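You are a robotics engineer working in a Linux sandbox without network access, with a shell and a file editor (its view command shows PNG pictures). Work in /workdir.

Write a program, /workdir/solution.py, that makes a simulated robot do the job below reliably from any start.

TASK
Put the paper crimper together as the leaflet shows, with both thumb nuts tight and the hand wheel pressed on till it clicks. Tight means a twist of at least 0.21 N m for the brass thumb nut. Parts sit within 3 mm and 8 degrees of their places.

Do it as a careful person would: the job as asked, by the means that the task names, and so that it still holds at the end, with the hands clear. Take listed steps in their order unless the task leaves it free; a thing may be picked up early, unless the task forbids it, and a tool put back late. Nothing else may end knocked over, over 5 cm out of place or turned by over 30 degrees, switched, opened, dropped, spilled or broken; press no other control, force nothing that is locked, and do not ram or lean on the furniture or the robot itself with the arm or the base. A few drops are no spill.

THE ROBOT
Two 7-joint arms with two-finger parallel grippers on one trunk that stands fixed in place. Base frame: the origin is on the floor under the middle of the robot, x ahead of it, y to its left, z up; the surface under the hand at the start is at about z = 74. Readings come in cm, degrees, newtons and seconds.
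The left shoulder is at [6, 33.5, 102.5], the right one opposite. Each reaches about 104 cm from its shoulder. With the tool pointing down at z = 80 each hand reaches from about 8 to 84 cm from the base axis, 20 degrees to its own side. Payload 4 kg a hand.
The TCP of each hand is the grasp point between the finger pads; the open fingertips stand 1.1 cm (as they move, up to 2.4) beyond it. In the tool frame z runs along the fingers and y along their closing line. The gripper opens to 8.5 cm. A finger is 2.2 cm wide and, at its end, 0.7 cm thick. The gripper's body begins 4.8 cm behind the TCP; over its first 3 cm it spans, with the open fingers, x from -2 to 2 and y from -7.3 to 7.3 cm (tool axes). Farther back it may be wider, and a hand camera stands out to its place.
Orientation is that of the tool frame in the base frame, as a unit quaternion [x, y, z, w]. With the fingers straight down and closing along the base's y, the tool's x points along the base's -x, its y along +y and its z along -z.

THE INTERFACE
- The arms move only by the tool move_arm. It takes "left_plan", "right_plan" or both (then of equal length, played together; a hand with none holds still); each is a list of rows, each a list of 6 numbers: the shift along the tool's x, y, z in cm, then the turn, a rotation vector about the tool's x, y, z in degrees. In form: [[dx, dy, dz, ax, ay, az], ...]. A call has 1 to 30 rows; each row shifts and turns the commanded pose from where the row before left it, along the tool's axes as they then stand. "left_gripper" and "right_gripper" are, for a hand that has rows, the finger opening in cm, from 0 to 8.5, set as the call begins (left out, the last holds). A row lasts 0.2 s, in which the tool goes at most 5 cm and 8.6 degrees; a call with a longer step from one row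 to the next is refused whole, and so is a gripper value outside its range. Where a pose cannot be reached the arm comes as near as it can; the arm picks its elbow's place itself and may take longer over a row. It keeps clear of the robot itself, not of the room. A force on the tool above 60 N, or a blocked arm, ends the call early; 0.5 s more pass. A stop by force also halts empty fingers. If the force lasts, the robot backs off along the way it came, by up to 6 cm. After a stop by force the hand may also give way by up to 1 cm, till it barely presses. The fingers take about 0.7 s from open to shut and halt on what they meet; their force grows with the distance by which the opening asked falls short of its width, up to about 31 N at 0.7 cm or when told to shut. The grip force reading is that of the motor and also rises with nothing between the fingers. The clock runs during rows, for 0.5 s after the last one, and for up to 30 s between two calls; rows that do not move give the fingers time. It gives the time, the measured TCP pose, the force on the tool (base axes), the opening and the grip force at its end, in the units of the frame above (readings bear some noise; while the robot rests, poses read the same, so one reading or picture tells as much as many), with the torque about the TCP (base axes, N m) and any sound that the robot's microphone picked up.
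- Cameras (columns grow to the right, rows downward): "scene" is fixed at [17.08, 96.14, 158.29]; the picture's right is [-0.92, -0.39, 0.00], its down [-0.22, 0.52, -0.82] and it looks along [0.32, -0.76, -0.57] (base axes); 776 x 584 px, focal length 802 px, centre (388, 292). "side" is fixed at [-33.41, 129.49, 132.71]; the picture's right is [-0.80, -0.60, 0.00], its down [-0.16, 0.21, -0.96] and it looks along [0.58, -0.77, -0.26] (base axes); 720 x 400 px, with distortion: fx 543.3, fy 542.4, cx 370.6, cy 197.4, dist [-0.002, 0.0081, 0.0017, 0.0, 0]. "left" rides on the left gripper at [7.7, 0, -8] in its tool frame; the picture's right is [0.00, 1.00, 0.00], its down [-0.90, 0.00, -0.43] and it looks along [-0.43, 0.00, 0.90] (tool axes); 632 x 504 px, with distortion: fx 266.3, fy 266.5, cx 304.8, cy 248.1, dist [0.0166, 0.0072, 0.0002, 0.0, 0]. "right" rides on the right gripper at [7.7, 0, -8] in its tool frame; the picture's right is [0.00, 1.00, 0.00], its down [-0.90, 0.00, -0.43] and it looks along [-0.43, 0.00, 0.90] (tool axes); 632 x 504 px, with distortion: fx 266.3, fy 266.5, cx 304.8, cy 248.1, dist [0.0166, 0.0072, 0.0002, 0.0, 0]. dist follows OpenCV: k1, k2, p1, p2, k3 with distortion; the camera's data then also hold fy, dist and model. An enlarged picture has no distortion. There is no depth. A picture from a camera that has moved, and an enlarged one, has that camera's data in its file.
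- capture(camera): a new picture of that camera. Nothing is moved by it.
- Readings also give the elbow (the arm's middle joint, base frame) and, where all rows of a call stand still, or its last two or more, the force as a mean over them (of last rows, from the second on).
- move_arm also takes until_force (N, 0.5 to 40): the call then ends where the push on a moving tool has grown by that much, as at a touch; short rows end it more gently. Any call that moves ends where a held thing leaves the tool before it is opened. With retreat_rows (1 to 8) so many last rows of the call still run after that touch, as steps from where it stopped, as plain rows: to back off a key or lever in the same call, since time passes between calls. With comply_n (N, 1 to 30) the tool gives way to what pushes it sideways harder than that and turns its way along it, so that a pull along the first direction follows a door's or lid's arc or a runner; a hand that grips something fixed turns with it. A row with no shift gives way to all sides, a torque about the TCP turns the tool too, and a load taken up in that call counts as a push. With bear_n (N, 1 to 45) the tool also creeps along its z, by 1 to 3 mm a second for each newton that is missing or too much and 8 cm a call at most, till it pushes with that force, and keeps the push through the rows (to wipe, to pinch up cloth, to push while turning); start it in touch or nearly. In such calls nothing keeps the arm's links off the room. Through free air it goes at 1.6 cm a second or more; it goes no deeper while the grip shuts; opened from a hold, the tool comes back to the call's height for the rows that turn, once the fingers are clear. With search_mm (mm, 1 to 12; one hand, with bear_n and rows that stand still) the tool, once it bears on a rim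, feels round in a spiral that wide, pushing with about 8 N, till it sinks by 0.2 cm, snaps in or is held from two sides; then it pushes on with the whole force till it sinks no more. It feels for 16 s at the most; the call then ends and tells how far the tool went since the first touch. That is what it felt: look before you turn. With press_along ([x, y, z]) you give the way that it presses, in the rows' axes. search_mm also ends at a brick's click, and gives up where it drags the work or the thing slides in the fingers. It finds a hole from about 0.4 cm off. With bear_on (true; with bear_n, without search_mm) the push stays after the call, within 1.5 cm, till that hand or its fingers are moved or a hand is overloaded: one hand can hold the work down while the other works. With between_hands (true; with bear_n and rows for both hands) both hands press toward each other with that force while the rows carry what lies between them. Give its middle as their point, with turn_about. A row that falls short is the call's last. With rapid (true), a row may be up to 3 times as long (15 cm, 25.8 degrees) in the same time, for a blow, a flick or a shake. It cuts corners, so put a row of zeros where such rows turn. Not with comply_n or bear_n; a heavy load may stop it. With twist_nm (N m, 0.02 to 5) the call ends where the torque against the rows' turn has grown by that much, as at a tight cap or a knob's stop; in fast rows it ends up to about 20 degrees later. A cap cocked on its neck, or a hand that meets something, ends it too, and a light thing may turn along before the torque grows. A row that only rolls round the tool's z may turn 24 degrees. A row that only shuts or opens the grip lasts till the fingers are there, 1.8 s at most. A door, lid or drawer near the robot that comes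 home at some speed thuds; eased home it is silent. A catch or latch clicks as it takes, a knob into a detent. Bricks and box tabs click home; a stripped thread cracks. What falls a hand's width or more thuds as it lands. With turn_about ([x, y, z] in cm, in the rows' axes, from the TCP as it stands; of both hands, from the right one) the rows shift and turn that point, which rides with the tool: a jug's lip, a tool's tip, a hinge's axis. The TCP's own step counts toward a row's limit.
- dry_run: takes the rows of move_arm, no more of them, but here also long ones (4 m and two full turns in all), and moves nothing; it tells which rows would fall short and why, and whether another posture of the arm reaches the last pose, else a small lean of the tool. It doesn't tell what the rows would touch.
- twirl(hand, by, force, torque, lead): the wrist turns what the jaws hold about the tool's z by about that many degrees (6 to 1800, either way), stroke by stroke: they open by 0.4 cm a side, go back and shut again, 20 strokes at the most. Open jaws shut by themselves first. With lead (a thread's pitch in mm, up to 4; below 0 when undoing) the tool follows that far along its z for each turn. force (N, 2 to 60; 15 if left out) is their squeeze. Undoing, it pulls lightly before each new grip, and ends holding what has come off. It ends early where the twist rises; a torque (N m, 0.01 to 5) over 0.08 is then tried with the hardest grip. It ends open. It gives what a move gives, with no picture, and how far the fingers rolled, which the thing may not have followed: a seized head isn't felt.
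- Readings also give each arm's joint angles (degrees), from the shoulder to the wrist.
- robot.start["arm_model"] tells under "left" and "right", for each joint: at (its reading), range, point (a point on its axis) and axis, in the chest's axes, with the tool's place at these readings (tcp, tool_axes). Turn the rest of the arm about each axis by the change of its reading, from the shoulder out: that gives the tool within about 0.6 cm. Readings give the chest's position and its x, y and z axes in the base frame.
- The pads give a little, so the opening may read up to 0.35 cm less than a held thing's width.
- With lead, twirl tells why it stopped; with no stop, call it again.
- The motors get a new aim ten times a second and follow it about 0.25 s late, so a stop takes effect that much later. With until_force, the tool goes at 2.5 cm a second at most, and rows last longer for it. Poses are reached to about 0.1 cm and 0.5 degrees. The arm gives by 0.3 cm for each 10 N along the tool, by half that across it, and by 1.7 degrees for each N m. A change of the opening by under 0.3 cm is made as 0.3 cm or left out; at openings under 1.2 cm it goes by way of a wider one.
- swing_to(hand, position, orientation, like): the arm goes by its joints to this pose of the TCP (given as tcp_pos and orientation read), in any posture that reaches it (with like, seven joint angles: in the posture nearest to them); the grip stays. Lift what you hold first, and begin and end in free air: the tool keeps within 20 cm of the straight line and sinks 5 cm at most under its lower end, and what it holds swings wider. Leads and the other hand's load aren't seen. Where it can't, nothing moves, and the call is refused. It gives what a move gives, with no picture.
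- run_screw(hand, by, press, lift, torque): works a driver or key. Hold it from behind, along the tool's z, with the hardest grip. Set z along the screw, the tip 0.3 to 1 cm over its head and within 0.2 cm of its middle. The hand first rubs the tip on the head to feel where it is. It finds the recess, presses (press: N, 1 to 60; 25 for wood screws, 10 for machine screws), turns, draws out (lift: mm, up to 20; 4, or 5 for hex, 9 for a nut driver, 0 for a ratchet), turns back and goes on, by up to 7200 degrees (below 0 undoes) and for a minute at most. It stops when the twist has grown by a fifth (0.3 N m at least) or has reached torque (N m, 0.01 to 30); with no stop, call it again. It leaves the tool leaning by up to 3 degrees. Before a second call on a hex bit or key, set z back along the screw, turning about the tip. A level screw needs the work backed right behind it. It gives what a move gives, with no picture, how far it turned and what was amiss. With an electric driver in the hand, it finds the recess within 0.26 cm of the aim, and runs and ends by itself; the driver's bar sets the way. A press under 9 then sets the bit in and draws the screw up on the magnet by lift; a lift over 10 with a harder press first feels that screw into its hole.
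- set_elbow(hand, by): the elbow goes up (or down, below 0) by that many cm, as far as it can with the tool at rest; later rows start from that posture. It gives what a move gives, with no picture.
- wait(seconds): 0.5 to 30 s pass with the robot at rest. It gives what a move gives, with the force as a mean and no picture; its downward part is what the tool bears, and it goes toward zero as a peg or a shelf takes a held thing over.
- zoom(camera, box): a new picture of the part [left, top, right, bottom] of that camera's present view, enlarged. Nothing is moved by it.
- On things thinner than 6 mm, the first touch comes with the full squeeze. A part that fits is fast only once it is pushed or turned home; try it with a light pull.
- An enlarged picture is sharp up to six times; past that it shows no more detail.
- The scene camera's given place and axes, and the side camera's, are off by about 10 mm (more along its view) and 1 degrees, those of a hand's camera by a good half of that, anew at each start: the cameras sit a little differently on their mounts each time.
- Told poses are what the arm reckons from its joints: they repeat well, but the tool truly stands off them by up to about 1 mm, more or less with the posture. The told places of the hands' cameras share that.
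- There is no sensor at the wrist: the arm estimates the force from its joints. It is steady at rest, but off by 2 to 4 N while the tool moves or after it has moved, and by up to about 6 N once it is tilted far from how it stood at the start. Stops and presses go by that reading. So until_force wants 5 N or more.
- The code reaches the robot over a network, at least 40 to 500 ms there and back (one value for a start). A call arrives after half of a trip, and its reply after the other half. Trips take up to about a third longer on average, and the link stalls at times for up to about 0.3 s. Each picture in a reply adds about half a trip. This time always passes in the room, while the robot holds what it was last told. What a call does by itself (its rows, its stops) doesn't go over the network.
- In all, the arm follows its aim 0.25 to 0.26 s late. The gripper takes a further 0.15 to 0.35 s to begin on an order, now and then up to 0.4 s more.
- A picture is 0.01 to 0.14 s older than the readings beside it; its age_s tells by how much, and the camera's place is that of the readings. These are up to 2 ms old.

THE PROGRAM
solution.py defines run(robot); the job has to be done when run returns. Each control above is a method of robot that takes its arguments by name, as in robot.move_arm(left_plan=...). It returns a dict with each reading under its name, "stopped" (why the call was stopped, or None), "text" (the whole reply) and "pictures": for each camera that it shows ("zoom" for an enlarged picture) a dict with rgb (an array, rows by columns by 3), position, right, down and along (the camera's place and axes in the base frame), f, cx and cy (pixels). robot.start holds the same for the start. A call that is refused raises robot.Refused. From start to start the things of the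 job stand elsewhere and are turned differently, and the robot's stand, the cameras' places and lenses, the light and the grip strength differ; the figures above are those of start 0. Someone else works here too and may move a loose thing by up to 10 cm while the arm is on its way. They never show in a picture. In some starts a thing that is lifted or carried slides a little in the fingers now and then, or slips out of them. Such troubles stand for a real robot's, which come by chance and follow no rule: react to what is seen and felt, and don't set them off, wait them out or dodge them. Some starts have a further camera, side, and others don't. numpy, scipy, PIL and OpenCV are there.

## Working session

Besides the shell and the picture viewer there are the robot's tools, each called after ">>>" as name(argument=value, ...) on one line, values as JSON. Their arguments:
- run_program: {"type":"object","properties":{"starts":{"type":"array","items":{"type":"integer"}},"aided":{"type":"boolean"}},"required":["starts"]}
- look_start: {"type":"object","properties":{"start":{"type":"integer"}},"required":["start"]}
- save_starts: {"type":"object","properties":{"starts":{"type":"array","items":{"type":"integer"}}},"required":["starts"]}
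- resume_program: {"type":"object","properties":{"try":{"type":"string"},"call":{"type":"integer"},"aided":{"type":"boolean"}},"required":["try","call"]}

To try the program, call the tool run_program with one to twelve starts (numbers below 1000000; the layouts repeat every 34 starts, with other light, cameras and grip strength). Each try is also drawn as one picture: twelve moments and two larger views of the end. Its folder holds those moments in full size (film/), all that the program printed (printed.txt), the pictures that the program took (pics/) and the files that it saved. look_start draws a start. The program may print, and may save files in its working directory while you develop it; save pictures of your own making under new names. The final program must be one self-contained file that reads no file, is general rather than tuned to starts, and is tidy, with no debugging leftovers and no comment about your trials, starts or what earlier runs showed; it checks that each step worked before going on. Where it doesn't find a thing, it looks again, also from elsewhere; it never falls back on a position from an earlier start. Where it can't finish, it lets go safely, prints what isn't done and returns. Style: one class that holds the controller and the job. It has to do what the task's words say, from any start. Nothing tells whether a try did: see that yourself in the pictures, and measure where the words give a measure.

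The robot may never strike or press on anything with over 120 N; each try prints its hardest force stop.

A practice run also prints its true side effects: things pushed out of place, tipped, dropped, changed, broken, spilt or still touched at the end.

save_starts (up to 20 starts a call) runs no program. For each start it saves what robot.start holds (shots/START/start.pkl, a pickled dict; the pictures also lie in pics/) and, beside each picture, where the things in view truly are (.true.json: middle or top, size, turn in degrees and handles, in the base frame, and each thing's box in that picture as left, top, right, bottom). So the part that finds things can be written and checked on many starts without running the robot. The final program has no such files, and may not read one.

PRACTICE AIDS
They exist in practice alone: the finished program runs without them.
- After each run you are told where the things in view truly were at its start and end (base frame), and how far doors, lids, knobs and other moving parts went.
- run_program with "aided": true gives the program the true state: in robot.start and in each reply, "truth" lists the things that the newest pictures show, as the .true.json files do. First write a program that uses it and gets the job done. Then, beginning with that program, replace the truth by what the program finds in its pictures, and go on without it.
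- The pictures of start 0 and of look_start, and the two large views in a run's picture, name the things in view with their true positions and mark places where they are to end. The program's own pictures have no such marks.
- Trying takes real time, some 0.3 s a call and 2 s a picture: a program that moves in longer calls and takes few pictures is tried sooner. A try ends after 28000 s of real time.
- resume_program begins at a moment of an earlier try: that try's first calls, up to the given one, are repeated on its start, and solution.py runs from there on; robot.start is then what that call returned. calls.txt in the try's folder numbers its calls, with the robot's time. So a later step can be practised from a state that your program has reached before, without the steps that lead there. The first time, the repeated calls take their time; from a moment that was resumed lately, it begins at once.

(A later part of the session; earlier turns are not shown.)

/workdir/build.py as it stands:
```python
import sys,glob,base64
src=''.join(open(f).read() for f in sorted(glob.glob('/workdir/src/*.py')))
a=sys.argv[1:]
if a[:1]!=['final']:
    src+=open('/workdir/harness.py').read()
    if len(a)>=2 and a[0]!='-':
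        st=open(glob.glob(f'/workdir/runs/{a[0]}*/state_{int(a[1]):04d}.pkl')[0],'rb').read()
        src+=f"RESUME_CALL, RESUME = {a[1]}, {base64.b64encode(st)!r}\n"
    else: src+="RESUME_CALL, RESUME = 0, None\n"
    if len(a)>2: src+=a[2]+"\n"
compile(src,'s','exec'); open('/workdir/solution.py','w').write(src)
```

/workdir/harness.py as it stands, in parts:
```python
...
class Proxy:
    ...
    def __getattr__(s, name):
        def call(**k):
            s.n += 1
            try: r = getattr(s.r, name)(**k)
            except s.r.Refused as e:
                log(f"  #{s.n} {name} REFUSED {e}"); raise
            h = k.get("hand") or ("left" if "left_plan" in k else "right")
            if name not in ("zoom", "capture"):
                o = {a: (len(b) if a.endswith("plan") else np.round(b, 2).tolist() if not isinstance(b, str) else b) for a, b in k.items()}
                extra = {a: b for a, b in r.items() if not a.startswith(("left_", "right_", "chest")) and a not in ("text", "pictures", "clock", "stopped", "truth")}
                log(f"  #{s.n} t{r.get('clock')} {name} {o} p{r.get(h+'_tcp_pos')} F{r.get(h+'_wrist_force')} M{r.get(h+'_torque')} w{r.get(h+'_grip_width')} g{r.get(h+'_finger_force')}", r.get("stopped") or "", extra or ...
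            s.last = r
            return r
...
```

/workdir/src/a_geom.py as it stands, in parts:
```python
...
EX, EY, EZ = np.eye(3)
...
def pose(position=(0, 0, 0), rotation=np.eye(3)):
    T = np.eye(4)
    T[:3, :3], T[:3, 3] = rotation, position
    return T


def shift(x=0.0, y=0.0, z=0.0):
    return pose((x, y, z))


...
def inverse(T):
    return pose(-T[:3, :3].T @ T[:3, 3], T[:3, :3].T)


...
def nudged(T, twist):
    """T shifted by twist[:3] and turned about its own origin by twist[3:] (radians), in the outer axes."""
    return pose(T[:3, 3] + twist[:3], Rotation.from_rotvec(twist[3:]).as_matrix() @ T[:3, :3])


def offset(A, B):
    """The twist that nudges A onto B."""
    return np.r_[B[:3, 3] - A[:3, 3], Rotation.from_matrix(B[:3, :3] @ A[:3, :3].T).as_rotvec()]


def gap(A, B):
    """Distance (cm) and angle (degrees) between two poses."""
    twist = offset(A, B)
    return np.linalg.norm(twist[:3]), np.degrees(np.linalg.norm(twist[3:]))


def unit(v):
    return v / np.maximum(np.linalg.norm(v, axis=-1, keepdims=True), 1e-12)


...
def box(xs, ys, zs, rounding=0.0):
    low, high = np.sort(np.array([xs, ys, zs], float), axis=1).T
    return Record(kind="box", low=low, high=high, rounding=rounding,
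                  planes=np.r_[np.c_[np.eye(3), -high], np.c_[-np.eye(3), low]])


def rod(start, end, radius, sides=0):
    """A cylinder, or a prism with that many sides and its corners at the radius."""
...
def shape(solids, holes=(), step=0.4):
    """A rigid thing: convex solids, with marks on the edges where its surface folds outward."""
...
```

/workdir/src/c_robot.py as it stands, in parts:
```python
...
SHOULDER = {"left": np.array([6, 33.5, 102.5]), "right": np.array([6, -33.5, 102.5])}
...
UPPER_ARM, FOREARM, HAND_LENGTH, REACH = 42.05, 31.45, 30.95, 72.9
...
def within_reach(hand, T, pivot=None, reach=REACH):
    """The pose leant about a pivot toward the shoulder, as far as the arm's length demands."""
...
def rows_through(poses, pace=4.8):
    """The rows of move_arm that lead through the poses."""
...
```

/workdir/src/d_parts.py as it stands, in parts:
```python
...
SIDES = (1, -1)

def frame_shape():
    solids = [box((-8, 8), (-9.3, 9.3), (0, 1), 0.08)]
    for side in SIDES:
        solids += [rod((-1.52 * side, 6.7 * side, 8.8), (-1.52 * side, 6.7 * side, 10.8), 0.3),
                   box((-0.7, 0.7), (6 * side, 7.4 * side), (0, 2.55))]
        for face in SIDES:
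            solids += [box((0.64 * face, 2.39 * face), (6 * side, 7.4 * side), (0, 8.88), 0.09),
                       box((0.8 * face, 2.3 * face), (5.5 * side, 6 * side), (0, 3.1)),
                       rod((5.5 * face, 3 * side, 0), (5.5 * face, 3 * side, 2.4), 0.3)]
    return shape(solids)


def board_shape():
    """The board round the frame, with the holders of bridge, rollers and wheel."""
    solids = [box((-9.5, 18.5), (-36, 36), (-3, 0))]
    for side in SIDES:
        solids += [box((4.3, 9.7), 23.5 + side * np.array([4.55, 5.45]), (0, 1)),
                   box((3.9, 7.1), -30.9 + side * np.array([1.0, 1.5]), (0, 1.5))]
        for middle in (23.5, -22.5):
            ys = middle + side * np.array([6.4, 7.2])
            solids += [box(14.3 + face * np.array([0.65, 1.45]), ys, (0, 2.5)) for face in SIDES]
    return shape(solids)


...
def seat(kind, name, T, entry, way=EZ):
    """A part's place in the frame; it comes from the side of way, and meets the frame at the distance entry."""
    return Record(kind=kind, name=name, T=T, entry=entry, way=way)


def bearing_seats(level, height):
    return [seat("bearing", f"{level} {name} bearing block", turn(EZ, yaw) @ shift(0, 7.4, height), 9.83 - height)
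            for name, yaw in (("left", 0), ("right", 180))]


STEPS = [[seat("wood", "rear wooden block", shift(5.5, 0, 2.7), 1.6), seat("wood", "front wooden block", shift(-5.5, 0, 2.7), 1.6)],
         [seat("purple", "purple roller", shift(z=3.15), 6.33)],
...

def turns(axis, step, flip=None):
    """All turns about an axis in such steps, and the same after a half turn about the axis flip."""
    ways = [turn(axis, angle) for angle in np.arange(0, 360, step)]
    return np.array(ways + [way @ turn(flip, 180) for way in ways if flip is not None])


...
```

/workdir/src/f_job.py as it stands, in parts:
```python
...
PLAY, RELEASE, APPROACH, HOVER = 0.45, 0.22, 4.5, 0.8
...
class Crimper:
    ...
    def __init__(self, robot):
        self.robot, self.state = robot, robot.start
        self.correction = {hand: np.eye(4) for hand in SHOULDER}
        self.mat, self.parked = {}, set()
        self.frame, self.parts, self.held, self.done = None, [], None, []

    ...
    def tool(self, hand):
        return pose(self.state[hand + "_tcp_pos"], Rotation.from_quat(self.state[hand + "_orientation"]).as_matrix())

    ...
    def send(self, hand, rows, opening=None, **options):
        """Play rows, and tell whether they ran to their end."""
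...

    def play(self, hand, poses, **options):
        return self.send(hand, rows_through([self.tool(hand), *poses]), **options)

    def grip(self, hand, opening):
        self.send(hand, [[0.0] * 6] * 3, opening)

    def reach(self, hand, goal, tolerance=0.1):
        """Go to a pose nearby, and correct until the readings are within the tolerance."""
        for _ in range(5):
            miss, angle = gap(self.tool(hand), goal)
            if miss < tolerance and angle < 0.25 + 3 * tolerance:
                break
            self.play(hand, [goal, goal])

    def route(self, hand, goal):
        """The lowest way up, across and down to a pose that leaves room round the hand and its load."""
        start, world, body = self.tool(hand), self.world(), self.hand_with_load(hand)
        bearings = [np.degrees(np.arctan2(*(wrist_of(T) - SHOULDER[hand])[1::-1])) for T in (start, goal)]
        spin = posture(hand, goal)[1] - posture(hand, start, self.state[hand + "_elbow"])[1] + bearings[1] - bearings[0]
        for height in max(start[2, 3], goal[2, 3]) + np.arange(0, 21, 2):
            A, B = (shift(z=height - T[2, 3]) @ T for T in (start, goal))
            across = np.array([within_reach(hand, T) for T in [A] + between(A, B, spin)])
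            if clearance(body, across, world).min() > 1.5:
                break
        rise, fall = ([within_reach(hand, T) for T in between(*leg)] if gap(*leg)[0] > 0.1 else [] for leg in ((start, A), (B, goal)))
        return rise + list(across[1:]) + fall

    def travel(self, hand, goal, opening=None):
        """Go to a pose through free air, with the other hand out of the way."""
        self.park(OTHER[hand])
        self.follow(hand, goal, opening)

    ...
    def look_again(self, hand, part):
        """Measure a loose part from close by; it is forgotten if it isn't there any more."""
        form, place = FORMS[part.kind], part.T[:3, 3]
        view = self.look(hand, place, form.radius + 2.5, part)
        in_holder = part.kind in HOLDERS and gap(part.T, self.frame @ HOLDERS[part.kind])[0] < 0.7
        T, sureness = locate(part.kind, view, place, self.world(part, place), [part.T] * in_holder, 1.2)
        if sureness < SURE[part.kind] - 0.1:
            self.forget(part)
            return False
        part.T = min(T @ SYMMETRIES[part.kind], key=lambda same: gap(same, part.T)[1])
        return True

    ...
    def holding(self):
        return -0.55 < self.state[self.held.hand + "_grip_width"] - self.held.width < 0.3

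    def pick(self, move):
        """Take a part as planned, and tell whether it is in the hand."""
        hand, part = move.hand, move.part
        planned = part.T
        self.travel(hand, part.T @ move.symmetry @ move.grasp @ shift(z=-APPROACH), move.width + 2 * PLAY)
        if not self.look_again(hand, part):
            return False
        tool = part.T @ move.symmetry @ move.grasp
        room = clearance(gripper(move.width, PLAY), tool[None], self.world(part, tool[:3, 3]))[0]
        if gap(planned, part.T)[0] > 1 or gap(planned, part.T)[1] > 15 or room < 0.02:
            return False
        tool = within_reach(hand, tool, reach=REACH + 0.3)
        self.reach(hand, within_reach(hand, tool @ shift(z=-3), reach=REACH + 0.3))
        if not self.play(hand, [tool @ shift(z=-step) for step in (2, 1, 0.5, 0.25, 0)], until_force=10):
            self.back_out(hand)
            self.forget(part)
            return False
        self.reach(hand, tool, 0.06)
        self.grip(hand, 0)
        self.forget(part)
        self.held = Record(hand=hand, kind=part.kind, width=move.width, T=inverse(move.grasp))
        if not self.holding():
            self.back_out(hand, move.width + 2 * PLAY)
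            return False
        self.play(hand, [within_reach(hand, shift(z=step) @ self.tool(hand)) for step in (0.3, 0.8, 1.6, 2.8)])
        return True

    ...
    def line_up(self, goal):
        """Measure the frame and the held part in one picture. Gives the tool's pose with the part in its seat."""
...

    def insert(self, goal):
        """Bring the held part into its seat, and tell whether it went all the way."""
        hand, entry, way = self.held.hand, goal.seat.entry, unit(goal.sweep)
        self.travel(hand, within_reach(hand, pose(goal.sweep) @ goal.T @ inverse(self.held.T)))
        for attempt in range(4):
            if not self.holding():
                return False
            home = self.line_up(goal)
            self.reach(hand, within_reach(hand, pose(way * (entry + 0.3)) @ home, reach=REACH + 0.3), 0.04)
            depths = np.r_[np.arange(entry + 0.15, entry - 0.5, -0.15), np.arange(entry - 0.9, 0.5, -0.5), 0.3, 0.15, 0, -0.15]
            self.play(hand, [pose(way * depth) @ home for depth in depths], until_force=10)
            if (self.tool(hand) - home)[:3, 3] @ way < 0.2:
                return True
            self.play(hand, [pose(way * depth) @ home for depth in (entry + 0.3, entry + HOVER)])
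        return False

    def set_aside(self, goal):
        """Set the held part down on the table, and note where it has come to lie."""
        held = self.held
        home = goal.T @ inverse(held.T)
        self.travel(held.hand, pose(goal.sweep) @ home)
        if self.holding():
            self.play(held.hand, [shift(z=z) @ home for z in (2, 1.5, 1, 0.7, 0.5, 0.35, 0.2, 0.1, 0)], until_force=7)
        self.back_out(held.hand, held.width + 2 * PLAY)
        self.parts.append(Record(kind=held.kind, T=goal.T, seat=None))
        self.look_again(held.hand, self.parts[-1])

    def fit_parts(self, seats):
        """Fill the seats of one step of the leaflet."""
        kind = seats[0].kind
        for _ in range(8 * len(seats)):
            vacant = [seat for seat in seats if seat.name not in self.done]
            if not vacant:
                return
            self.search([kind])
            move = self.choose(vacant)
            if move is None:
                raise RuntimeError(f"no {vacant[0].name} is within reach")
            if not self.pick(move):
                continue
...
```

>>> run_program(starts=[0])

```text
start 0: the program ran to its end; ended at 103 s after 68 calls; force stops 0; side effects: none; picture: runs/010_start0/film.png
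truly, at the start (base frame, cm): wooden feed block middle [58.5, 11.5, 76.6], turned -90.0 degrees; wooden feed block middle [58.9, -31.3, 76.6], turned 105.0 degrees; purple crimping roller middle [78.8, 17.0, 76.7], turned -4.0 degrees; teal crimping roller middle [78.8, -30.1, 76.7], turned 0.0 degrees; bearing block middle [57.3, 31.1, 75.4], turned 81.0 degrees; bearing block middle [65.4, 32.3, 75.1], turned 147.0 degrees; bearing block middle [53.0, 9.1, 75.0], turned -80.0 degrees; bearing block middle [63.5, 22.2, 75.9], turned 126.0 degrees; crimper bridge middle [71.5, 17.0, 76.3], turned -90.0 degrees; brass thumb nut middle [66.1, -27.9, 75.6], turned -127.0 degrees; brass thumb nut middle [63.3, 6.4, 75.6], turned -2.0 degrees; red hand wheel middle [70.0, -37.4, 77.1], turned 0.0 degrees; crimper frame middle [64.5, -6.5, 80.4], turned -90.0 degrees; crimper project board middle [69.0, -6.5, 75.7], turned -90.0 degrees
truly, at the end (base frame, cm): wooden feed block middle [58.5, 11.5, 76.6], turned -90.0 degrees; wooden feed block middle [58.9, -31.3, 76.6], turned 105.0 degrees; purple crimping roller middle [78.8, 17.0, 76.7], turned -4.0 degrees; teal crimping roller middle [78.8, -30.1, 76.7], turned 0.0 degrees; bearing block middle [57.3, 31.1, 75.4], turned 81.0 degrees; bearing block middle [65.4, 32.3, 75.1], turned 147.0 degrees; bearing block middle [53.0, 9.1, 75.0], turned -80.0 degrees; bearing block middle [63.5, 22.2, 75.9], turned 126.0 degrees; crimper bridge middle [71.5, 17.0, 76.3], turned -90.0 degrees; brass thumb nut middle [66.1, -27.9, 75.6], turned -127.0 degrees; brass thumb nut middle [63.3, 6.4, 75.6], turned -2.0 degrees; red hand wheel middle [70.0, -37.4, 77.1], turned 0.0 degrees; crimper frame middle [64.5, -6.5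, 80.4], turned -90.0 degrees; crimper project board middle [69.0, -6.5, 75.7], turned -90.0 degrees; crimper leaflet middle [95.1, -10.2, 87.3], turned -91.0 degrees
clock: 102.7
left_tcp_pos: [35.98, 43.98, 102.01]
left_orientation: [1.0, 0.002, 0.001, -0.001]
left_wrist_force: [0.3, -0.5, 0.4]
left_mean force: [0.33, -0.57, 0.45]
left_torque: [0.08, 0.14, 0.15]
left_grip_width: 8.53
left_finger_force: 0.0
left_joint angles: [-14.2, 3.4, 6.5, 108.2, -0.4, 68.4, 20.6]
left_elbow: [8.28, 34.18, 144.5]
right_tcp_pos: [68.18, -6.06, 91.62]
right_orientation: [1.0, 0.0, 0.004, -0.002]
right_wrist_force: [-0.9, 0.6, 1.3]
right_mean force: [-0.9, 0.58, 1.22]
right_torque: [-0.52, -0.12, -0.16]
right_grip_width: 8.53
right_finger_force: 0.1
right_joint angles: [15.6, 62.2, -33.1, 32.5, 29.0, 89.3, -32.6]
right_elbow: [41.89, -23.59, 122.39]
right joints allow a turn about the tool's z of: [150.0, -210.0]
chest position: [0.01, 0.0, 102.49]
chest axes: [[1.0, 0.0, 0.0], [0.0, 1.0, 0.0], [0.0, 0.0, 1.0]]
```

```bash
cd /workdir; python3 - <<'E'
from dev import *
np.set_printoptions(precision=2,suppress=True,linewidth=200,sign=' ',floatmode='fixed')
o=pickle.load(open('runs/010_start0/servo.pkl','rb')); prev=None
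for h,A,T,q,n,e in o:
    print(h[0],n,'step',(A[:3,3]-prev[:3,3]) if prev is not None else '','err',offset(A,T)*np.repeat([1,57.3],3),q); prev=A
E
```

```text
l 16 step  err [-0.03 -0.02  0.04 -0.16 -0.00 -0.16] [19.6, 47.9, -17.7, 58.7, 13.3, 75.2, 55.0]
l 2 step [ 0.00  0.00  0.00] err [-0.05 -0.01  0.03 -0.16 -0.00 -0.16] [19.5, 47.8, -17.7, 58.8, 13.3, 75.0, 55.1]
l 2 step [ 0.00  0.00  0.00] err [-0.05 -0.01  0.01 -0.16 -0.00 -0.16] [19.5, 47.8, -17.7, 58.8, 13.3, 75.0, 55.1]
l 2 step [ 0.00  0.00  0.00] err [-0.05 -0.01  0.02 -0.16 -0.00 -0.16] [19.5, 47.8, -17.7, 58.8, 13.3, 75.0, 55.1]
l 1 step [ 0.00  0.00 -0.10] err [-0.05  0.01  0.01 -0.16 -0.00 -0.16] [19.5, 47.8, -17.7, 58.9, 13.3, 74.9, 55.1]
l 1 step [ 0.00  0.00 -0.10] err [-0.05  0.01  0.03 -0.16 -0.00 -0.16] [19.5, 47.9, -17.7, 59.1, 13.3, 74.7, 55.0]
l 1 step [ 0.00  0.00 -0.10] err [-0.05  0.03 -0.01 -0.16 -0.00 -0.16] [19.5, 47.9, -17.7, 59.2, 13.3, 74.6, 55.0]
l 1 step [ 0.05  0.00  0.00] err [-0.02 -0.01 -0.02 -0.24  0.08 -0.16] [19.5, 48.1, -17.7, 58.9, 13.3, 74.8, 55.1]
l 1 step [ 0.05  0.00  0.00] err [-0.07 -0.01  0.05 -0.16 -0.00 -0.08] [19.5, 48.0, -17.7, 58.9, 13.3, 74.7, 55.1]
l 1 step [ 0.05  0.00  0.00] err [-0.01  0.05  0.05 -0.16 -0.00 -0.08] [19.5, 48.1, -17.7, 58.7, 13.3, 74.8, 55.2]
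l 1 step [-0.05  0.00  0.00] err [ 0.03  0.04  0.05 -0.16 -0.00 -0.08] [19.5, 48.1, -17.7, 58.7, 13.3, 74.8, 55.2]
l 1 step [-0.05  0.00  0.00] err [-0.04 -0.01  0.05 -0.16 -0.00 -0.16] [19.5, 48.0, -17.7, 58.9, 13.3, 74.7, 55.1]
l 1 step [-0.05  0.00  0.00] err [ 0.02 -0.01  0.04 -0.16 -0.00 -0.08] [19.5, 48.0, -17.7, 58.9, 13.3, 74.7, 55.1]
l 1 step [ 0.00  0.05  0.00] err [ 0.02 -0.06  0.04 -0.16 -0.00 -0.08] [19.5, 48.0, -17.7, 58.9, 13.3, 74.7, 55.1]
l 1 step [ 0.00  0.05  0.00] err [-0.02 -0.01  0.04 -0.16 -0.00 -0.08] [19.4, 47.9, -17.7, 59.2, 13.3, 74.6, 55.1]
l 1 step [ 0.00  0.05  0.00] err [-0.02 -0.06  0.03 -0.16 -0.00 -0.08] [19.4, 47.9, -17.7, 59.2, 13.3, 74.6, 55.1]
l 1 step [ 0.00 -0.05  0.00] err [-0.02 -0.01  0.03 -0.16 -0.00 -0.08] [19.4, 47.9, -17.7, 59.2, 13.3, 74.6, 55.1]
l 1 step [ 0.00 -0.05  0.00] err [-0.02  0.04  0.02 -0.16 -0.00 -0.08] [19.4, 47.9, -17.7, 59.2, 13.3, 74.6, 55.1]
l 1 step [ 0.00 -0.05  0.00] err [ 0.00 -0.02  0.01 -0.16 -0.00 -0.16] [19.5, 48.0, -17.7, 58.9, 13.3, 74.7, 55.1]
l 1 step [ 0.00  0.00 -0.30] err [ 0.02  0.00 -0.03 -0.16 -0.00 -0.08] [19.5, 48.2, -17.6, 59.3, 13.4, 74.2, 55.0]
l 1 step [ 0.00  0.00 -0.30] err [ 0.04 -0.01 -0.02 -0.16 -0.00 -0.08] [19.5, 48.3, -17.6, 59.6, 13.4, 73.8, 55.0]
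l 1 step [ 0.00  0.00 -0.30] err [ 0.01  0.01 -0.03 -0.16 -0.00 -0.08] [19.5, 48.5, -17.6, 59.8, 13.5, 73.4, 54.9]
l 1 step [ 0.00  0.00  0.30] err [ 0.03 -0.02  0.08 -0.32 -0.00 -0.08] [19.5, 48.2, -17.6, 59.6, 13.4, 73.8, 55.0]
l 1 step [ 0.00  0.00  0.30] err [ 0.01 -0.01  0.05 -0.16 -0.00 -0.08] [19.5, 48.1, -17.6, 59.3, 13.4, 74.3, 55.0]
l 1 step [ 0.00  0.00  2.00] err [-0.06 -0.08 -0.02  0.08  0.08 -0.08] [19.9, 47.4, -17.7, 57.0, 13.3, 77.4, 55.1]
l 10 step [ 0.00  0.00 -2.00] err [-0.08  0.04  0.01  0.24  0.08 -0.08] [19.7, 48.2, -17.5, 59.1, 13.5, 74.6, 54.8]
l 1 step [ 0.00  0.00  2.00] err [-0.07 -0.06 -0.06  0.16 -0.00 -0.08] [19.9, 47.4, -17.6, 57.1, 13.3, 77.3, 55.1]
l 10 step [ 0.00  0.00 -2.00] err [-0.07 -0.01 -0.00  0.24  0.08 -0.08] [19.8, 48.2, -17.5, 59.1, 13.5, 74.5, 54.8]
l 1 step [ 0.00  0.00  2.00] err [-0.04 -0.04  0.01  0.16 -0.00 -0.08] [19.9, 47.4, -17.6, 57.0, 13.3, 77.4, 55.1]
l 10 step [ 0.00  0.00 -2.00] err [-0.02  0.00 -0.03  0.24  0.08 -0.08] [19.8, 48.3, -17.5, 59.0, 13.5, 74.6, 54.8]
l 8 step [ 0.00  0.00  0.01] err [-0.03  0.00 -0.03  0.16 -0.00 -0.08] [19.8, 48.2, -17.5, 59.1, 13.5, 74.5, 54.8]
l 8 step [ 0.00  0.00  0.01] err [-0.02  0.00 -0.04  0.16 -0.00 -0.08] [19.8, 48.2, -17.5, 59.1, 13.5, 74.5, 54.8]
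l 8 step [ 0.00  0.00  0.01] err [-0.02  0.00 -0.05  0.16 -0.00 -0.08] [19.8, 48.2, -17.5, 59.1, 13.5, 74.5, 54.8]
r 16 step [  8.00 -11.00   0.57] err [ 0.17 -0.12  0.23  0.11 -0.34  0.00] [15.4, 62.3, -34.9, 31.7, 30.5, 90.5, -32.9]
r 2 step [ 0.00  0.00  0.00] err [ 0.17 -0.08  0.21  0.23 -0.46  0.00] [15.4, 62.3, -34.9, 31.7, 30.5, 90.4, -32.9]
r 2 step [ 0.00  0.00  0.00] err [ 0.17 -0.08  0.21  0.23 -0.46  0.00] [15.4, 62.3, -34.9, 31.7, 30.5, 90.4, -32.9]
r 2 step [ 0.00  0.00  0.00] err [ 0.17 -0.08  0.21  0.23 -0.46  0.00] [15.4, 62.3, -34.9, 31.7, 30.5, 90.4, -32.9]
r 1 step [ 0.00  0.00 -0.10] err [ 0.16 -0.11  0.20  0.23 -0.46  0.00] [15.4, 62.3, -34.9, 31.9, 30.5, 90.3, -32.9]
r 1 step [ 0.00  0.00 -0.10] err [ 0.17 -0.11  0.22  0.23 -0.46  0.00] [15.4, 62.3, -34.8, 32.0, 30.5, 90.1, -33.0]
r 1 step [ 0.00  0.00 -0.10] err [ 0.18 -0.10  0.21  0.23 -0.46  0.00] [15.3, 62.3, -34.8, 32.2, 30.4, 89.9, -33.0]
r 1 step [ 0.05  0.00  0.00] err [ 0.20 -0.06  0.18  0.23 -0.34  0.00] [15.5, 62.6, -34.8, 31.6, 30.5, 90.3, -32.8]
r 1 step [ 0.05  0.00  0.00] err [ 0.14 -0.10  0.26  0.23 -0.46  0.00] [15.4, 62.4, -34.8, 31.8, 30.5, 90.2, -32.9]
r 1 step [ 0.05  0.00  0.00] err [ 0.16 -0.04  0.23  0.23 -0.34  0.00] [15.6, 62.7, -34.7, 31.2, 30.5, 90.4, -32.7]
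r 1 step [-0.05  0.00  0.00] err [ 0.21 -0.04  0.25  0.23 -0.46  0.00] [15.6, 62.7, -34.7, 31.2, 30.5, 90.4, -32.7]
r 1 step [-0.05  0.00  0.00] err [ 0.19 -0.08  0.26  0.23 -0.46  0.00] [15.4, 62.4, -34.8, 31.8, 30.4, 90.2, -32.9]
r 1 step [-0.05  0.00  0.00] err [ 0.23 -0.07  0.24  0.23 -0.46  0.00] [15.4, 62.5, -34.8, 31.8, 30.4, 90.2, -32.9]
r 1 step [ 0.00  0.05  0.00] err [ 0.24 -0.12  0.25  0.23 -0.46  0.00] [15.4, 62.4, -34.8, 31.8, 30.4, 90.2, -32.9]
r 1 step [ 0.00  0.05  0.00] err [ 0.17 -0.09  0.26  0.23 -0.46  0.11] [15.5, 62.4, -34.8, 31.8, 30.4, 90.2, -32.9]
r 1 step [ 0.00  0.05  0.00] err [ 0.18 -0.15  0.26  0.23 -0.46  0.00] [15.5, 62.4, -34.8, 31.8, 30.4, 90.2, -32.9]
r 1 step [ 0.00 -0.05  0.00] err [ 0.18 -0.10  0.26  0.23 -0.46  0.00] [15.5, 62.4, -34.8, 31.8, 30.4, 90.2, -32.9]
r 1 step [ 0.00 -0.05  0.00] err [ 0.18 -0.05  0.26  0.23 -0.46  0.00] [15.5, 62.4, -34.8, 31.8, 30.4, 90.2, -32.9]
r 1 step [ 0.00 -0.05  0.00] err [ 0.23 -0.10  0.25  0.23 -0.46  0.00] [15.4, 62.4, -34.7, 31.8, 30.4, 90.2, -32.9]
r 1 step [ 0.00  0.00 -0.30] err [ 0.19 -0.11  0.26  0.23 -0.46  0.00] [15.2, 62.4, -34.7, 32.6, 30.4, 89.5, -33.1]
r 1 step [ 0.00  0.00 -0.30] err [ 0.16 -0.08  0.15  0.11 -0.34  0.00] [15.2, 62.5, -34.7, 33.0, 30.4, 89.1, -33.2]
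r 1 step [ 0.00  0.00 -0.30] err [ 0.18 -0.06  0.26  0.11 -0.34  0.00] [15.2, 62.6, -34.6, 33.3, 30.4, 88.7, -33.3]
r 1 step [ 0.00  0.00  0.30] err [ 0.20 -0.06  0.28  0.23 -0.34  0.00] [15.2, 62.4, -34.6, 33.0, 30.3, 89.1, -33.2]
r 1 step [ 0.00  0.00  0.30] err [ 0.20 -0.07  0.24  0.23 -0.34  0.00] [15.3, 62.4, -34.6, 32.6, 30.2, 89.5, -33.0]
r 1 step [ 0.00  0.00  2.00] err [ 0.15 -0.12  0.26  0.23 -0.34  0.11] [16.1, 61.9, -34.3, 29.4, 29.9, 92.6, -32.0]
r 10 step [ 0.00  0.00 -2.00] err [ 0.21 -0.12  0.20  0.23 -0.34  0.00] [15.4, 62.3, -34.1, 32.6, 29.8, 89.4, -32.9]
r 1 step [ 0.00  0.00  2.00] err [ 0.18 -0.03  0.18  0.23 -0.34  0.11] [16.2, 61.9, -33.8, 29.3, 29.5, 92.6, -32.0]
r 10 step [ 0.00  0.00 -2.00] err [ 0.18 -0.09  0.21  0.23 -0.46  0.00] [15.5, 62.3, -33.6, 32.5, 29.4, 89.4, -32.8]
r 1 step [ 0.00  0.00  2.00] err [ 0.19 -0.08  0.25  0.23 -0.46  0.11] [16.3, 61.9, -33.3, 29.1, 29.1, 92.7, -31.8]
r 10 step [ 0.00  0.00 -2.00] err [ 0.19 -0.08  0.20  0.23 -0.46  0.00] [15.6, 62.2, -33.1, 32.4, 29.0, 89.4, -32.6]
r 8 step [ 0.00  0.00  0.01] err [ 0.18 -0.06  0.21  0.23 -0.46  0.00] [15.6, 62.2, -33.1, 32.5, 29.0, 89.3, -32.6]
r 8 step [ 0.00  0.00  0.01] err [ 0.18 -0.06  0.20  0.23 -0.46  0.00] [15.6, 62.2, -33.1, 32.5, 29.0, 89.3, -32.6]
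r 8 step [ 0.00  0.00  0.01] err [ 0.18 -0.06  0.19  0.23 -0.46  0.00] [15.6, 62.2, -33.1, 32.5, 29.0, 89.3, -32.6]
```

```bash
cd /workdir; python3 - <<'E'
p='src/d_parts.py'; s=open(p).read()
a=s.index("def frame_shape"); b=s.index("def board_shape")
s=s[:a]+'''def frame_shape():
    solids = [box((-8, 8), (-9.3, 9.3), (0, 1.4), 0.1)]
    for side in SIDES:
        solids += [rod((-1.52 * side, 6.7 * side, 9), (-1.52 * side, 6.7 * side, 11), 0.3),
                   box((-0.8, 0.8), (6 * side, 7.4 * side), (1, 2.9), 0.08)]
        for face in SIDES:
            solids += [box((0.64 * face, 2.39 * face), (6 * side, 7.4 * side), (1, 9.22), 0.08),
                       box((0.8 * face, 2.39 * face), (5.5 * side, 6.1 * side), (1, 3.5), 0.08),
                       rod((5.5 * face, 3 * side, 1), (5.5 * face, 3 * side, 2.8), 0.3)]
    return shape(solids)


'''+s[b:]
s=s.replace("9.83 - height","10.17 - height")
a=s.index("STEPS = [["); b=s.index("def turns(")
s=s[:a]+'''STEPS = [[seat("wood", "rear wooden block", shift(5.5, 0, 3.1), 1.5), seat("wood", "front wooden block", shift(-5.5, 0, 3.1), 1.5)],
         [seat("purple", "purple roller", shift(z=3.5), 6.32)],
         bearing_seats("lower", 5.05),
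         [seat("teal", "teal roller", shift(z=6.6), 3.22)],
         bearing_seats("upper", 8.15),
         [seat("bridge", "bridge", shift(z=9.62), 1.8)],
         [seat("nut", "left thumb nut", shift(-1.52, 6.7, 10.77), 1), seat("nut", "right thumb nut", shift(1.52, -6.7, 10.77), 1)],
         [seat("wheel", "hand wheel", shift(0, -10.3, 6.6), 1.8, -EY)]]


'''+s[b:]
open(p,'w').write(s)

p='src/f_job.py'; s=open(p).read()
s=s.replace("""        self.correction = {hand""","""        self.aim = {hand: self.tool(hand) for hand in SHOULDER}
        self.correction = {hand""")
a=s.index("    def play(self"); b=s.index("    def route(self")
s=s[:a]+'''    def play(self, hand, poses, **options):
        """Lead the tool through poses. Rows count from the commanded pose, which is tracked here with the readings' help."""
        ran = self.send(hand, rows_through([self.aim[hand], *poses]), **options)
        trust = 0.4 if ran and "bear_n" not in options and gap(poses[-1], self.tool(hand))[0] < 0.35 else 1
        self.aim[hand] = nudged(poses[-1], trust * offset(poses[-1], self.tool(hand)))
        return ran

    def grip(self, hand, opening):
        self.send(hand, [[0.0] * 6] * 3, opening)

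    def reach(self, hand, goal):
        """Go to a pose nearby, and correct until the readings agree."""
        for _ in range(3):
            self.play(hand, [goal])
            miss, angle = gap(self.tool(hand), goal)
            if miss < 0.1 and angle < 0.4:
                break

    def press(self, hand, way, force, **options):
        """Bear along a direction with a force."""
        along = self.tool(hand)[:3, :3].T @ way
        return self.play(hand, [self.aim[hand]] * 8, bear_n=force, press_along=along.tolist(), **options)

'''+s[b:]
s=s.replace("[part.T] * in_holder","[part.T] if in_holder else []")
s=s.replace("""        self.reach(hand, tool, 0.06)
""","")
a=s.index("    def insert(self"); b=s.index("    def set_aside")
s=s[:a]+'''    def insert(self, goal):
        """Bring the held part into its seat, and tell whether it went all the way."""
        hand, entry, way = self.held.hand, goal.seat.entry, unit(goal.sweep)
        self.travel(hand, within_reach(hand, pose(goal.sweep) @ goal.T @ inverse(self.held.T)))
        for attempt in range(4):
            if not self.holding():
                return False
            home = self.line_up(goal)

            def path(depths):
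                return [within_reach(hand, pose(way * depth) @ home, reach=REACH + 0.3) for depth in depths]

            self.reach(hand, path([entry + 0.4])[0])
            depths = np.r_[np.arange(entry + 0.2, entry - 0.5, -0.15), np.arange(entry - 0.9, 0.5, -0.5), 0.3, 0.15, 0, -0.15]
            self.play(hand, path(depths), until_force=10)
            if self.held.kind == "nut":
                return self.screw(goal)
            if self.held.kind == "wheel":
                self.press(hand, -way, 12, search_mm=2)
                self.press(hand, -way, 25)
            elif (self.tool(hand) - home)[:3, 3] @ way > 0.3:
                self.press(hand, -way, 10, search_mm=2)
            if gap(self.tool(hand), self.line_up(goal))[0] < 0.3:
                return True
            self.play(hand, path([entry + 0.3, entry + HOVER]))
        return False

    def screw(self, goal):
        hand = self.held.hand
        self.press(hand, -EZ, 8, search_mm=2)
        self.line_up(goal)
        self.send(hand, [[0, 0, 0, 0, 0, 15]] * 8, bear_n=6)
        for _ in range(4):
            self.state = self.robot.twirl(hand=hand, by=1200, force=15, torque=0.3, lead=1.0)
            self.aim[hand] = self.tool(hand)
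            self.line_up(goal)
        return True

'''+s[b:]
open(p,'w').write(s)
p='harness.py'; s=open(p).read()
s=s.replace('if not a.startswith(("left_", "right_", "chest")) and a not in','if not a.startswith(("left_", "right_", "chest", "stopped")) and "joints allow" not in a and a not in')
s=s.replace('r.get("stopped") or ""','(r.get("stopped") or "").replace("the force on the tool changed by as much as was asked; the commanded pose now lies on the row\'s line, as far along as the tool got","FORCE")')
s=s.replace("""f"  #{s.n} t{r.get('clock')} {name} {o} p""","""f"  #{s.n} t{r.get('clock')} {name.replace('move_arm','')} {' '.join(f'{a}={b}' for a,b in o.items()).replace('left_','l').replace('right_','r')} p""")
open(p,'w').write(s)
E
python3 build.py
```

```text
(no output)
```

>>> run_program(starts=[0])

```text
start 0: the program ran to its end; ended at 1140 s after 284 calls; force stops 0; side effects: crimper wheel is still touched; picture: runs/011_start0/film.png
truly, at the start (base frame, cm): wooden feed block middle [58.5, 11.5, 76.6], turned -90.0 degrees; wooden feed block middle [58.9, -31.3, 76.6], turned 105.0 degrees; purple crimping roller middle [78.8, 17.0, 76.7], turned -4.0 degrees; teal crimping roller middle [78.8, -30.1, 76.7], turned 0.0 degrees; bearing block middle [57.3, 31.1, 75.4], turned 81.0 degrees; bearing block middle [65.4, 32.3, 75.1], turned 147.0 degrees; bearing block middle [53.0, 9.1, 75.0], turned -80.0 degrees; bearing block middle [63.5, 22.2, 75.9], turned 126.0 degrees; crimper bridge middle [71.5, 17.0, 76.3], turned -90.0 degrees; brass thumb nut middle [66.1, -27.9, 75.6], turned -127.0 degrees; brass thumb nut middle [63.3, 6.4, 75.6], turned -2.0 degrees; red hand wheel middle [70.0, -37.4, 77.1],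 turned 0.0 degrees; crimper frame middle [64.5, -6.5, 80.4], turned -90.0 degrees; crimper project board middle [69.0, -6.5, 75.7], turned -90.0 degrees
truly, at the end (base frame, cm): wooden feed block middle [58.7, -6.4, 78.0], turned -90.0 degrees; wooden feed block middle [69.6, -6.4, 78.0], turned -90.0 degrees; purple crimping roller middle [64.1, -6.4, 78.3], turned -180.0 degrees; teal crimping roller middle [64.1, -7.7, 81.5], turned -17.0 degrees; bearing block middle [64.0, 1.0, 82.9], turned 90.0 degrees; bearing block middle [64.1, -13.9, 83.1], turned -90.0 degrees; bearing block middle [64.1, -13.9, 79.8], turned -90.0 degrees; bearing block middle [64.1, 1.0, 79.8], turned 90.0 degrees; crimper bridge middle [64.1, -6.4, 84.4], turned -90.0 degrees; brass thumb nut middle [62.5, 0.3, 85.6], turned 171.0 degrees; brass thumb nut middle [65.6, -13.1, 85.6], turned 137.0 degrees; red hand wheel middle [64.1, -17.0, 81.6], turned -2.0 degrees; crimper frame middle [64.1, -6.4, 80.4], turned -90.0 degrees; crimper project board middle [69.1, -6.3, 75.7], turned -90.0 degrees; crimper leaflet middle [95.1, -10.2, 87.3], turned -91.0 degrees
Traceback (most recent call last):
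  File "solution.py", line 1255, in run
    job.run()
    ~~~~~~~^^
  File "solution.py", line 1168, in run
    self.fit_parts(seats)
    ~~~~~~~~~~~~~~^^^^^^^
  File "solution.py", line 1157, in fit_parts
    raise RuntimeError("insert failed")
RuntimeError: insert failed

calls 284 clock 1139.7 done 11
```

```bash
cd /workdir; grep -v "^  #" runs/011_start0/log.txt | cut -c1-190 | head -120
```

```text
survey ('right', (5, -22), 0) {'purple': 1, 'bridge': 1, 'wood': 1, 'bearing': 4, 'nut': 1}
survey ('left', (5, 22), 0) {}
frame [64.5  -6.56 74.88 -0.01  0.01  0.21] [array([ 0.03,  0.03,  1.42, -0.26,  0.04,  0.05]), array([-0.38, -0.18, -0.2 ,  0.2 , -0.19, -0.15])]
#22 CHOOSE front wooden block left c0.1 w4.2 pick 57/-66/49 l0 put 67/-53/68 l0 tcp [ 0.   -0.   -1.04] cam [ 0. -1.] 0.3s
#24 look_again wood True [58.49 11.5  76.74  0.09 -0.01  0.19] moved [-0.04  0.13  0.12  0.01  0.48 -0.2 ]
#30 held wood score 0.82 moved [-0.04  0.14  0.38 -0.11 -0.03 -0.11]
#30 line_up frame [-0.02  0.01  0.09  0.08 -0.13 -0.02] home [  59.11   -6.6    79.48 -179.77    0.04  -89.92]
#35 held wood score 0.85 moved [ 0.05 -0.1  -0.18  0.   -0.13 -0.04]
#35 line_up frame [-0.01  0.04  0.11  0.12 -0.14  0.02] home [  59.02   -6.53   79.33 -179.76   -0.05  -89.92]
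#37 CHOOSE rear wooden block right c0.5 w4.2 pick 53/-78/45 l0 put 70/67/75 l0 tcp [ 0.   -0.   -1.04] cam [-0.  1.] 0.1s
#40 look_again wood True [ 58.92 -31.31  76.72   0.1    0.    14.7 ] moved [ 0.01  0.07  0.12  0.14 -0.   -0.1 ]
#46 held wood score 0.91 moved [-0.12  0.03  0.04 -0.02  0.15  0.04]
#46 line_up frame [ 0.04 -0.01  0.1  -0.05 -0.08  0.02] home [ 69.99  -6.42  79.17 179.95   0.22  90.26]
#51 held wood score 0.88 moved [-0.03  0.02  0.   -0.03  0.11  0.04]
#51 line_up frame [ 0.05 -0.01  0.06  0.05  0.02  0.1 ] home [  70.     -6.38   79.12 -179.92    0.22   90.39]
#53 CHOOSE purple roller left c1.3 w3.0 pick 69/-83/60 l12 put 69/-60/70 l8 tcp [-0.    0.23  1.76] cam [ 0.   -0.99] 0.9s
#56 look_again purple True [78.82 17.05 76.82 -0.31  0.01  0.11] moved [-0.05  0.1   0.12 -0.45 -0.   -0.12]
#62 held purple score 0.82 moved [-0.05  0.13  0.31 -0.02 -0.53  0.14]
#62 line_up frame [ 0.03  0.05  0.06 -0.03 -0.08 -0.03] home [  64.65   -6.26   80.52 -179.93   -8.08  -89.69]
#65 held purple score 0.84 moved [ 0.11 -0.08 -0.31  0.   -0.18 -0.01]
#65 line_up frame [-0.01  0.04  0.12  0.06 -0.02 -0.09] home [  64.54   -6.21   80.25 -179.99   -8.16  -89.76]
#67 CHOOSE lower left bearing block left c0.9 w3.7 pick 59/46/53 l0 put 68/29/73 l0 tcp [-0.   -0.   -2.51] cam [1. 0.] 2.2s
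#69 look_again bearing True [63.41 21.97 75.88  0.   -0.09 35.64] moved [-0.05 -0.12  0.03  0.07 -0.04  0.53]
#75 held bearing score 0.86 moved [ 0.03  0.01  0.39  0.11 -0.08 -0.12]
#75 line_up frame [ 0.07 -0.04  0.13 -0.04 -0.04  0.03] home [ 64.5    0.83  82.96 179.84  -0.11   0.12]
#81 held bearing score 0.91 moved [-0.01  0.12 -0.15  0.05  0.07 -0.03]
#81 line_up frame [ 0.01 -0.03  0.1   0.   -0.06 -0.03] home [ 64.46   0.95  82.79 179.83  -0.05   0.03]
#83 CHOOSE lower right bearing block right c1.1 w3.7 pick 64/-32/60 l0 put 63/-18/63 l0 tcp [-0.   -0.   -2.51] cam [1. 0.] 0.7s
#86 look_again bearing True [  52.92    8.95   74.92    0.01    0.04 -170.24] moved [-0.04  0.1  -0.02  0.13 -0.05 -0.3 ]
#93 held bearing score 0.91 moved [-0.03  0.14 -0.07  0.12  0.05 -0.13]
#93 line_up frame [ 0.02 -0.05  0.07 -0.06 -0.03  0.04] home [ 64.57 -13.85  82.45 179.8    0.03   0.12]
#98 held bearing score 0.81 moved [-0.    0.09 -0.02 -0.03  0.07  0.05]
#98 line_up frame [ 0.08 -0.02  0.09  0.05 -0.07 -0.07] home [ 64.62 -13.75  82.43 179.95   0.06   0.06]
#100 CHOOSE teal roller right c0.2 w3.0 pick 68/87/58 l10 put 65/65/68 l0 tcp [-0.    0.    1.47] cam [-0.  1.] 0.2s
#102 look_again teal True [ 78.86 -29.09  76.76  -0.     0.02   0.26] moved [ 0.   -0.1   0.11 -0.57 -0.   -0.08]
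#109 held teal score 0.80 moved [-0.03  0.09  0.04  0.    0.21  0.06]
#109 line_up frame [ 0.09 -0.03 -0.01  0.04 -0.04  0.04] home [ 64.49  -6.56  82.99 179.97   0.18  90.31]
#112 held teal score 0.84 moved [ 0.09 -0.04 -0.03  0.   -0.15  0.09]
#112 line_up frame [ 0.09  0.    0.05 -0.03  0.03 -0.03] home [  64.54   -6.6    83.02 -179.96    0.11   90.34]
#114 CHOOSE upper left bearing block left c1.3 w2.2 pick 54/57/51 l18 put 68/118/75 l0 tcp [ 0.    1.56 -2.18] cam [-0.  1.] 0.7s
#117 look_again bearing True [ 57.39  30.95  75.54 -16.07  -0.32  -8.43] moved [ 0.13 -0.12  0.13  1.66 -0.56  0.17]
#123 held bearing score 0.90 moved [ 0.09  0.07 -0.08  0.04 -0.04 -0.04]
#123 line_up frame [ 0.12 -0.16  0.1   0.08  0.05 -0.02] home [  64.52    2.14   85.24 -179.98   -0.11   90.14]
#126 held bearing score 0.84 moved [-0.08 -0.05 -0.03  0.04  0.14 -0.03]
#126 line_up frame [ 0.12 -0.2   0.11  0.13  0.04 -0.  ] home [ 64.57   2.18  85.23 179.98  -0.02  90.13]
#128 CHOOSE TABLE bearing left c6.6 w3.7 pick 52/125/43 l37 put 45/-42/34 l37 tcp [-2.29 -0.   -1.13] cam [-0.79 -0.  ] 0.5s
#130 look_again bearing True [  65.4    32.13   75.11  179.65   89.76 -123.55] moved [ 0.01 -0.12  0.02 -0.16  0.14  0.28]
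#140 look_again bearing True [ 46.57  -6.68  75.02 179.97  -0.16   1.3 ] moved [  0.07  -0.06  -0.18   0.19 -15.17   1.09]
#140 CHOOSE upper right bearing block right c0.7 w2.2 pick 48/59/37 l0 put 63/73/66 l0 tcp [-0.    1.56  2.18] cam [-0.  1.] 0.7s
#144 look_again bearing False [ 46.57  -6.68  75.02 179.97  -0.16   1.3 ] moved [0. 0. 0. 0. 0. 0.]
survey ('right', (5, -22), 0) {'bearing': 1}
survey ('left', (5, 22), 0) {}
#149 CHOOSE upper right bearing block right c0.7 w2.2 pick 43/66/31 l0 put 63/73/66 l0 tcp [-0.    1.56  2.18] cam [-0.  1.] 0.4s
#152 look_again bearing True [  44.65  -13.46   74.96   -0.04    0.02 -177.65] moved [ 0.14  0.16  0.03 -0.04 -0.04  0.8 ]
#158 held bearing score 0.87 moved [ 0.05  0.03 -0.02  0.02  0.01 -0.23]
#158 line_up frame [ 0.07  0.    0.05  0.07  0.11 -0.02] home [  64.58  -15.58   85.23 -179.91   -0.04   89.96]
#162 held bearing score 0.85 moved [-0.04 -0.01 -0.01 -0.03  0.05  0.01]
#162 line_up frame [ 0.05 -0.    0.07  0.1   0.12  0.02] home [  64.59  -15.55   85.24 -179.86   -0.02   90.  ]
#164 CHOOSE bridge left c0.9 w4.8 pick 67/-82/65 l7 put 70/-60/77 l8 tcp [-0.    0.16  1.24] cam [ 0.   -0.99] 0.1s
#167 look_again bridge True [71.52 16.99 76.57 -0.03 -0.16  0.17] moved [ 0.    0.07  0.08 -0.15 -0.15  0.04]
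#173 held bridge score 0.92 moved [-0.02  0.04  0.07 -0.1  -0.03 -0.06]
#173 line_up frame [ 0.03  0.05  0.05 -0.01 -0.    0.02] home [  64.57   -6.35   85.87 -179.9    -7.55  -89.84]
#177 held bridge score 0.92 moved [ 0.01  0.02  0.01 -0.1   0.01 -0.03]
#177 line_up frame [ 0.02  0.03  0.04 -0.07  0.02  0.  ] home [  64.58   -6.35   85.86 -179.82   -7.6   -89.88]
#179 CHOOSE left thumb nut right c0.4 w2.7 pick 61/32/56 l0 put 68/-0/78 l0 tcp [ 0.   -0.   -2.25] cam [0.86 0.5 ] 0.4s
#182 look_again nut True [ 66.11 -28.03  75.67  -0.08  -0.09 -82.61] moved [ 0.05 -0.09  0.03 -0.14 -0.19  0.62]
#188 held nut score 0.82 moved [-0.47  0.11  0.5   0.07 -4.87  0.01]
#188 line_up frame [ 0.08 -0.04 -0.   -0.02  0.05  0.04] home [ 63.18   0.32  88.42 179.93  -4.81  30.27]
#193 held nut score 0.82 moved [ 0.21  0.01 -0.43 -0.03 -9.25 -0.02]
#193 line_up frame [ 0.09 -0.05 -0.01  0.01  0.02  0.14] home [ 62.7    0.04  87.96 179.97 -14.09  30.35]
#196 held nut score 0.76 moved [-0.04 -0.19  0.32 -0.12 15.98  0.01]
#196 line_up frame [ 0.08  0.01  0.02  0.03  0.02 -0.02] home [  63.41    0.28   88.3  -179.89    1.87   30.2 ]
#198 held nut score 0.83 moved [ 0.12 -0.01  0.03 -0.05  0.16 -0.  ]
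#198 line_up frame [ 0.09  0.01  0.01  0.02  0.02 -0.03] home [  63.33    0.21   88.32 -179.85    2.03   30.2 ]
#200 held nut score 0.83 moved [ 0.    0.17 -0.04  0.21 -9.2  -0.05]
#200 line_up frame [ 0.09 -0.06  0.04  0.02  0.05  0.08] home [ 62.86   0.09  88.33 179.95  -7.14  30.24]
#202 held nut score 0.91 moved [-0.31 -0.07 -0.03 -0.01 15.32  0.01]
#202 line_up frame [ 0.11 -0.01  0.06  0.    0.04  0.02] home [ 63.79   0.59  88.22 179.95   8.18  30.17]
#204 CHOOSE TABLE nut left c1.0 w2.7 pick 64/84/61 l7 put 60/-39/60 l7 tcp [ 0.   -0.33 -2.53] cam [ 0.   -0.99] 0.3s
#207 look_again nut True [ 63.33   6.21  75.68  -0.07  -0.13 -77.8 ] moved [-0.   -0.03  0.02 -0.12  0.11  5.28]
#218 look_again nut True [  46.51   -6.79   74.78  179.87    0.02 -179.91] moved [ 0.01 -0.17  0.03  0.14 -0.03 -0.12]
#218 CHOOSE right thumb nut right c0.5 w2.7 pick 49/27/38 l0 put 65/12/73 l0 tcp [-0.    0.    2.25] cam [0.86 0.5 ] 0.2s
#221 look_again nut True [  46.53   -7.01   74.77 -179.9    -0.04 -179.73] moved [ 0.02 -0.22 -0.01 -0.24  0.07  0.18]
#228 held nut score 0.80 moved [-0.39  0.1   0.46  0.08 -4.8  -0.  ]
#228 line_up frame [ 0.05 -0.04 -0.01 -0.04 -0.    0.01] home [ 66.18 -13.1   88.38 179.87  -4.77  30.22]
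#232 held nut score 0.86 moved [ 0.12 -0.02 -0.3   0.02 -5.25 -0.01]
#232 line_up frame [ 0.03 -0.01  0.02 -0.03  0.01  0.01] home [ 65.89 -13.26  88.09 179.87 -10.02  30.22]
#235 held nut score 0.77 moved [-0.   -0.15  0.08  0.03 12.64 -0.  ]
#235 line_up frame [ 0.03  0.02  0.02  0.   -0.    0.01] home [ 66.44 -13.08  88.15 179.86   2.6   30.18]
#237 held nut score 0.78 moved [ 0.15 -0.03  0.06  0.05  0.27 -0.01]
#237 line_up frame [ 0.05 -0.01  0.04 -0.01 -0.   -0.02] home [ 66.35 -13.21  88.24 179.81   2.87  30.15]
#239 held nut score 0.83 moved [ -0.16   0.19   0.31  -0.1  -10.44  -0.04]
#239 line_up frame [ 0.11 -0.01  0.08 -0.03  0.03 -0.14] home [ 66.01 -13.22  88.61 179.91  -7.53  30.01]
#241 held nut score 0.80 moved [ 0.04  0.    0.07 -0.25  2.22 -0.05]
#241 line_up frame [ 0.02  0.01  0.03  0.05 -0.04 -0.12] home [  65.97  -13.2    88.62 -179.8    -5.42   29.99]
#243 CHOOSE hand wheel right c0.0 w4.4 pick 65/94/63 l0 put 62/75/62 l0 tcp [-0.   -0.4   1.31] cam [-0.  1.] 0.9s
#245 look_again wheel True [ 70.06 -37.48  77.15   0.59   0.02   0.23] moved [0.02 0.01 0.13 0.92 0.   0.11]
#251 held wheel score 0.90 moved [-0.11  0.05  0.06  0.   -0.3  -0.01]
#251 line_up frame [ 0.01 -0.01 -0.    0.   -0.   -0.  ] home [  64.5   -17.16   82.85 -179.99   -0.29   90.19]
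#257 held wheel score 0.00 moved [-0.  0.  0. -0. -0.  0.]
#257 line_up frame [-0.14 -0.15  0.13 -0.03 -0.01 -0.11] home [  64.32  -17.3    82.99 -180.     -0.25   90.08]
#259 held wheel score 0.88 moved [ 0.17  0.03 -0.1   0.   -1.67  0.08]
#259 line_up frame [-0.17  0.1   0.03 -0.01  0.03  0.12] home [  64.31  -17.26   82.78 -179.96   -1.96   90.4 ]
#265 held wheel score 0.95 moved [-0.05 -0.01 -0.02  0.    0.02 -0.  ]
#265 line_up frame [ 0.03  0.01  0.03 -0.01 -0.   -0.01] home [  64.49  -17.29   82.76 -180.     -1.94   90.26]
#267 held wheel score 0.81 moved [-0.32  0.01  0.3  -0.01 -4.76  0.09]
#267 line_up frame [-0.21 -0.33  0.05 -0.01  0.02 -0.04] home [  64.24  -17.45   83.07 -179.97   -6.69   90.33]
#274 held wheel score 0.96 moved [ 0.05 -0.01  0.02 -0.   -0.03  0.02]
#274 line_up frame [ 0.  0.  0. -0. -0.  0.] home [  64.47  -17.17   83.03 -179.99   -6.73   90.38]
#276 held wheel score 0.70 moved [-0.37  0.02  0.21 -0.02 -7.91  0.14]
#276 line_up frame [ 0.  0.  0.  0.  0. -0.] home [  64.45  -17.07   83.26 -179.99  -14.64   90.52]
#283 held wheel score 0.00 moved [ 0. -0.  0.  0.  0. -0.]
#283 line_up frame [ 0.  0. -0.  0. -0.  0.] home [  64.45  -17.07   83.26 -179.99  -14.64   90.52]
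Traceback (most recent call last):
  File "solution.py", line 1255, in run
    job.run()
    ~~~~~~~^^
  File "solution.py", line 1168, in run
    self.fit_parts(seats)
    ~~~~~~~~~~~~~~^^^^^^^
```

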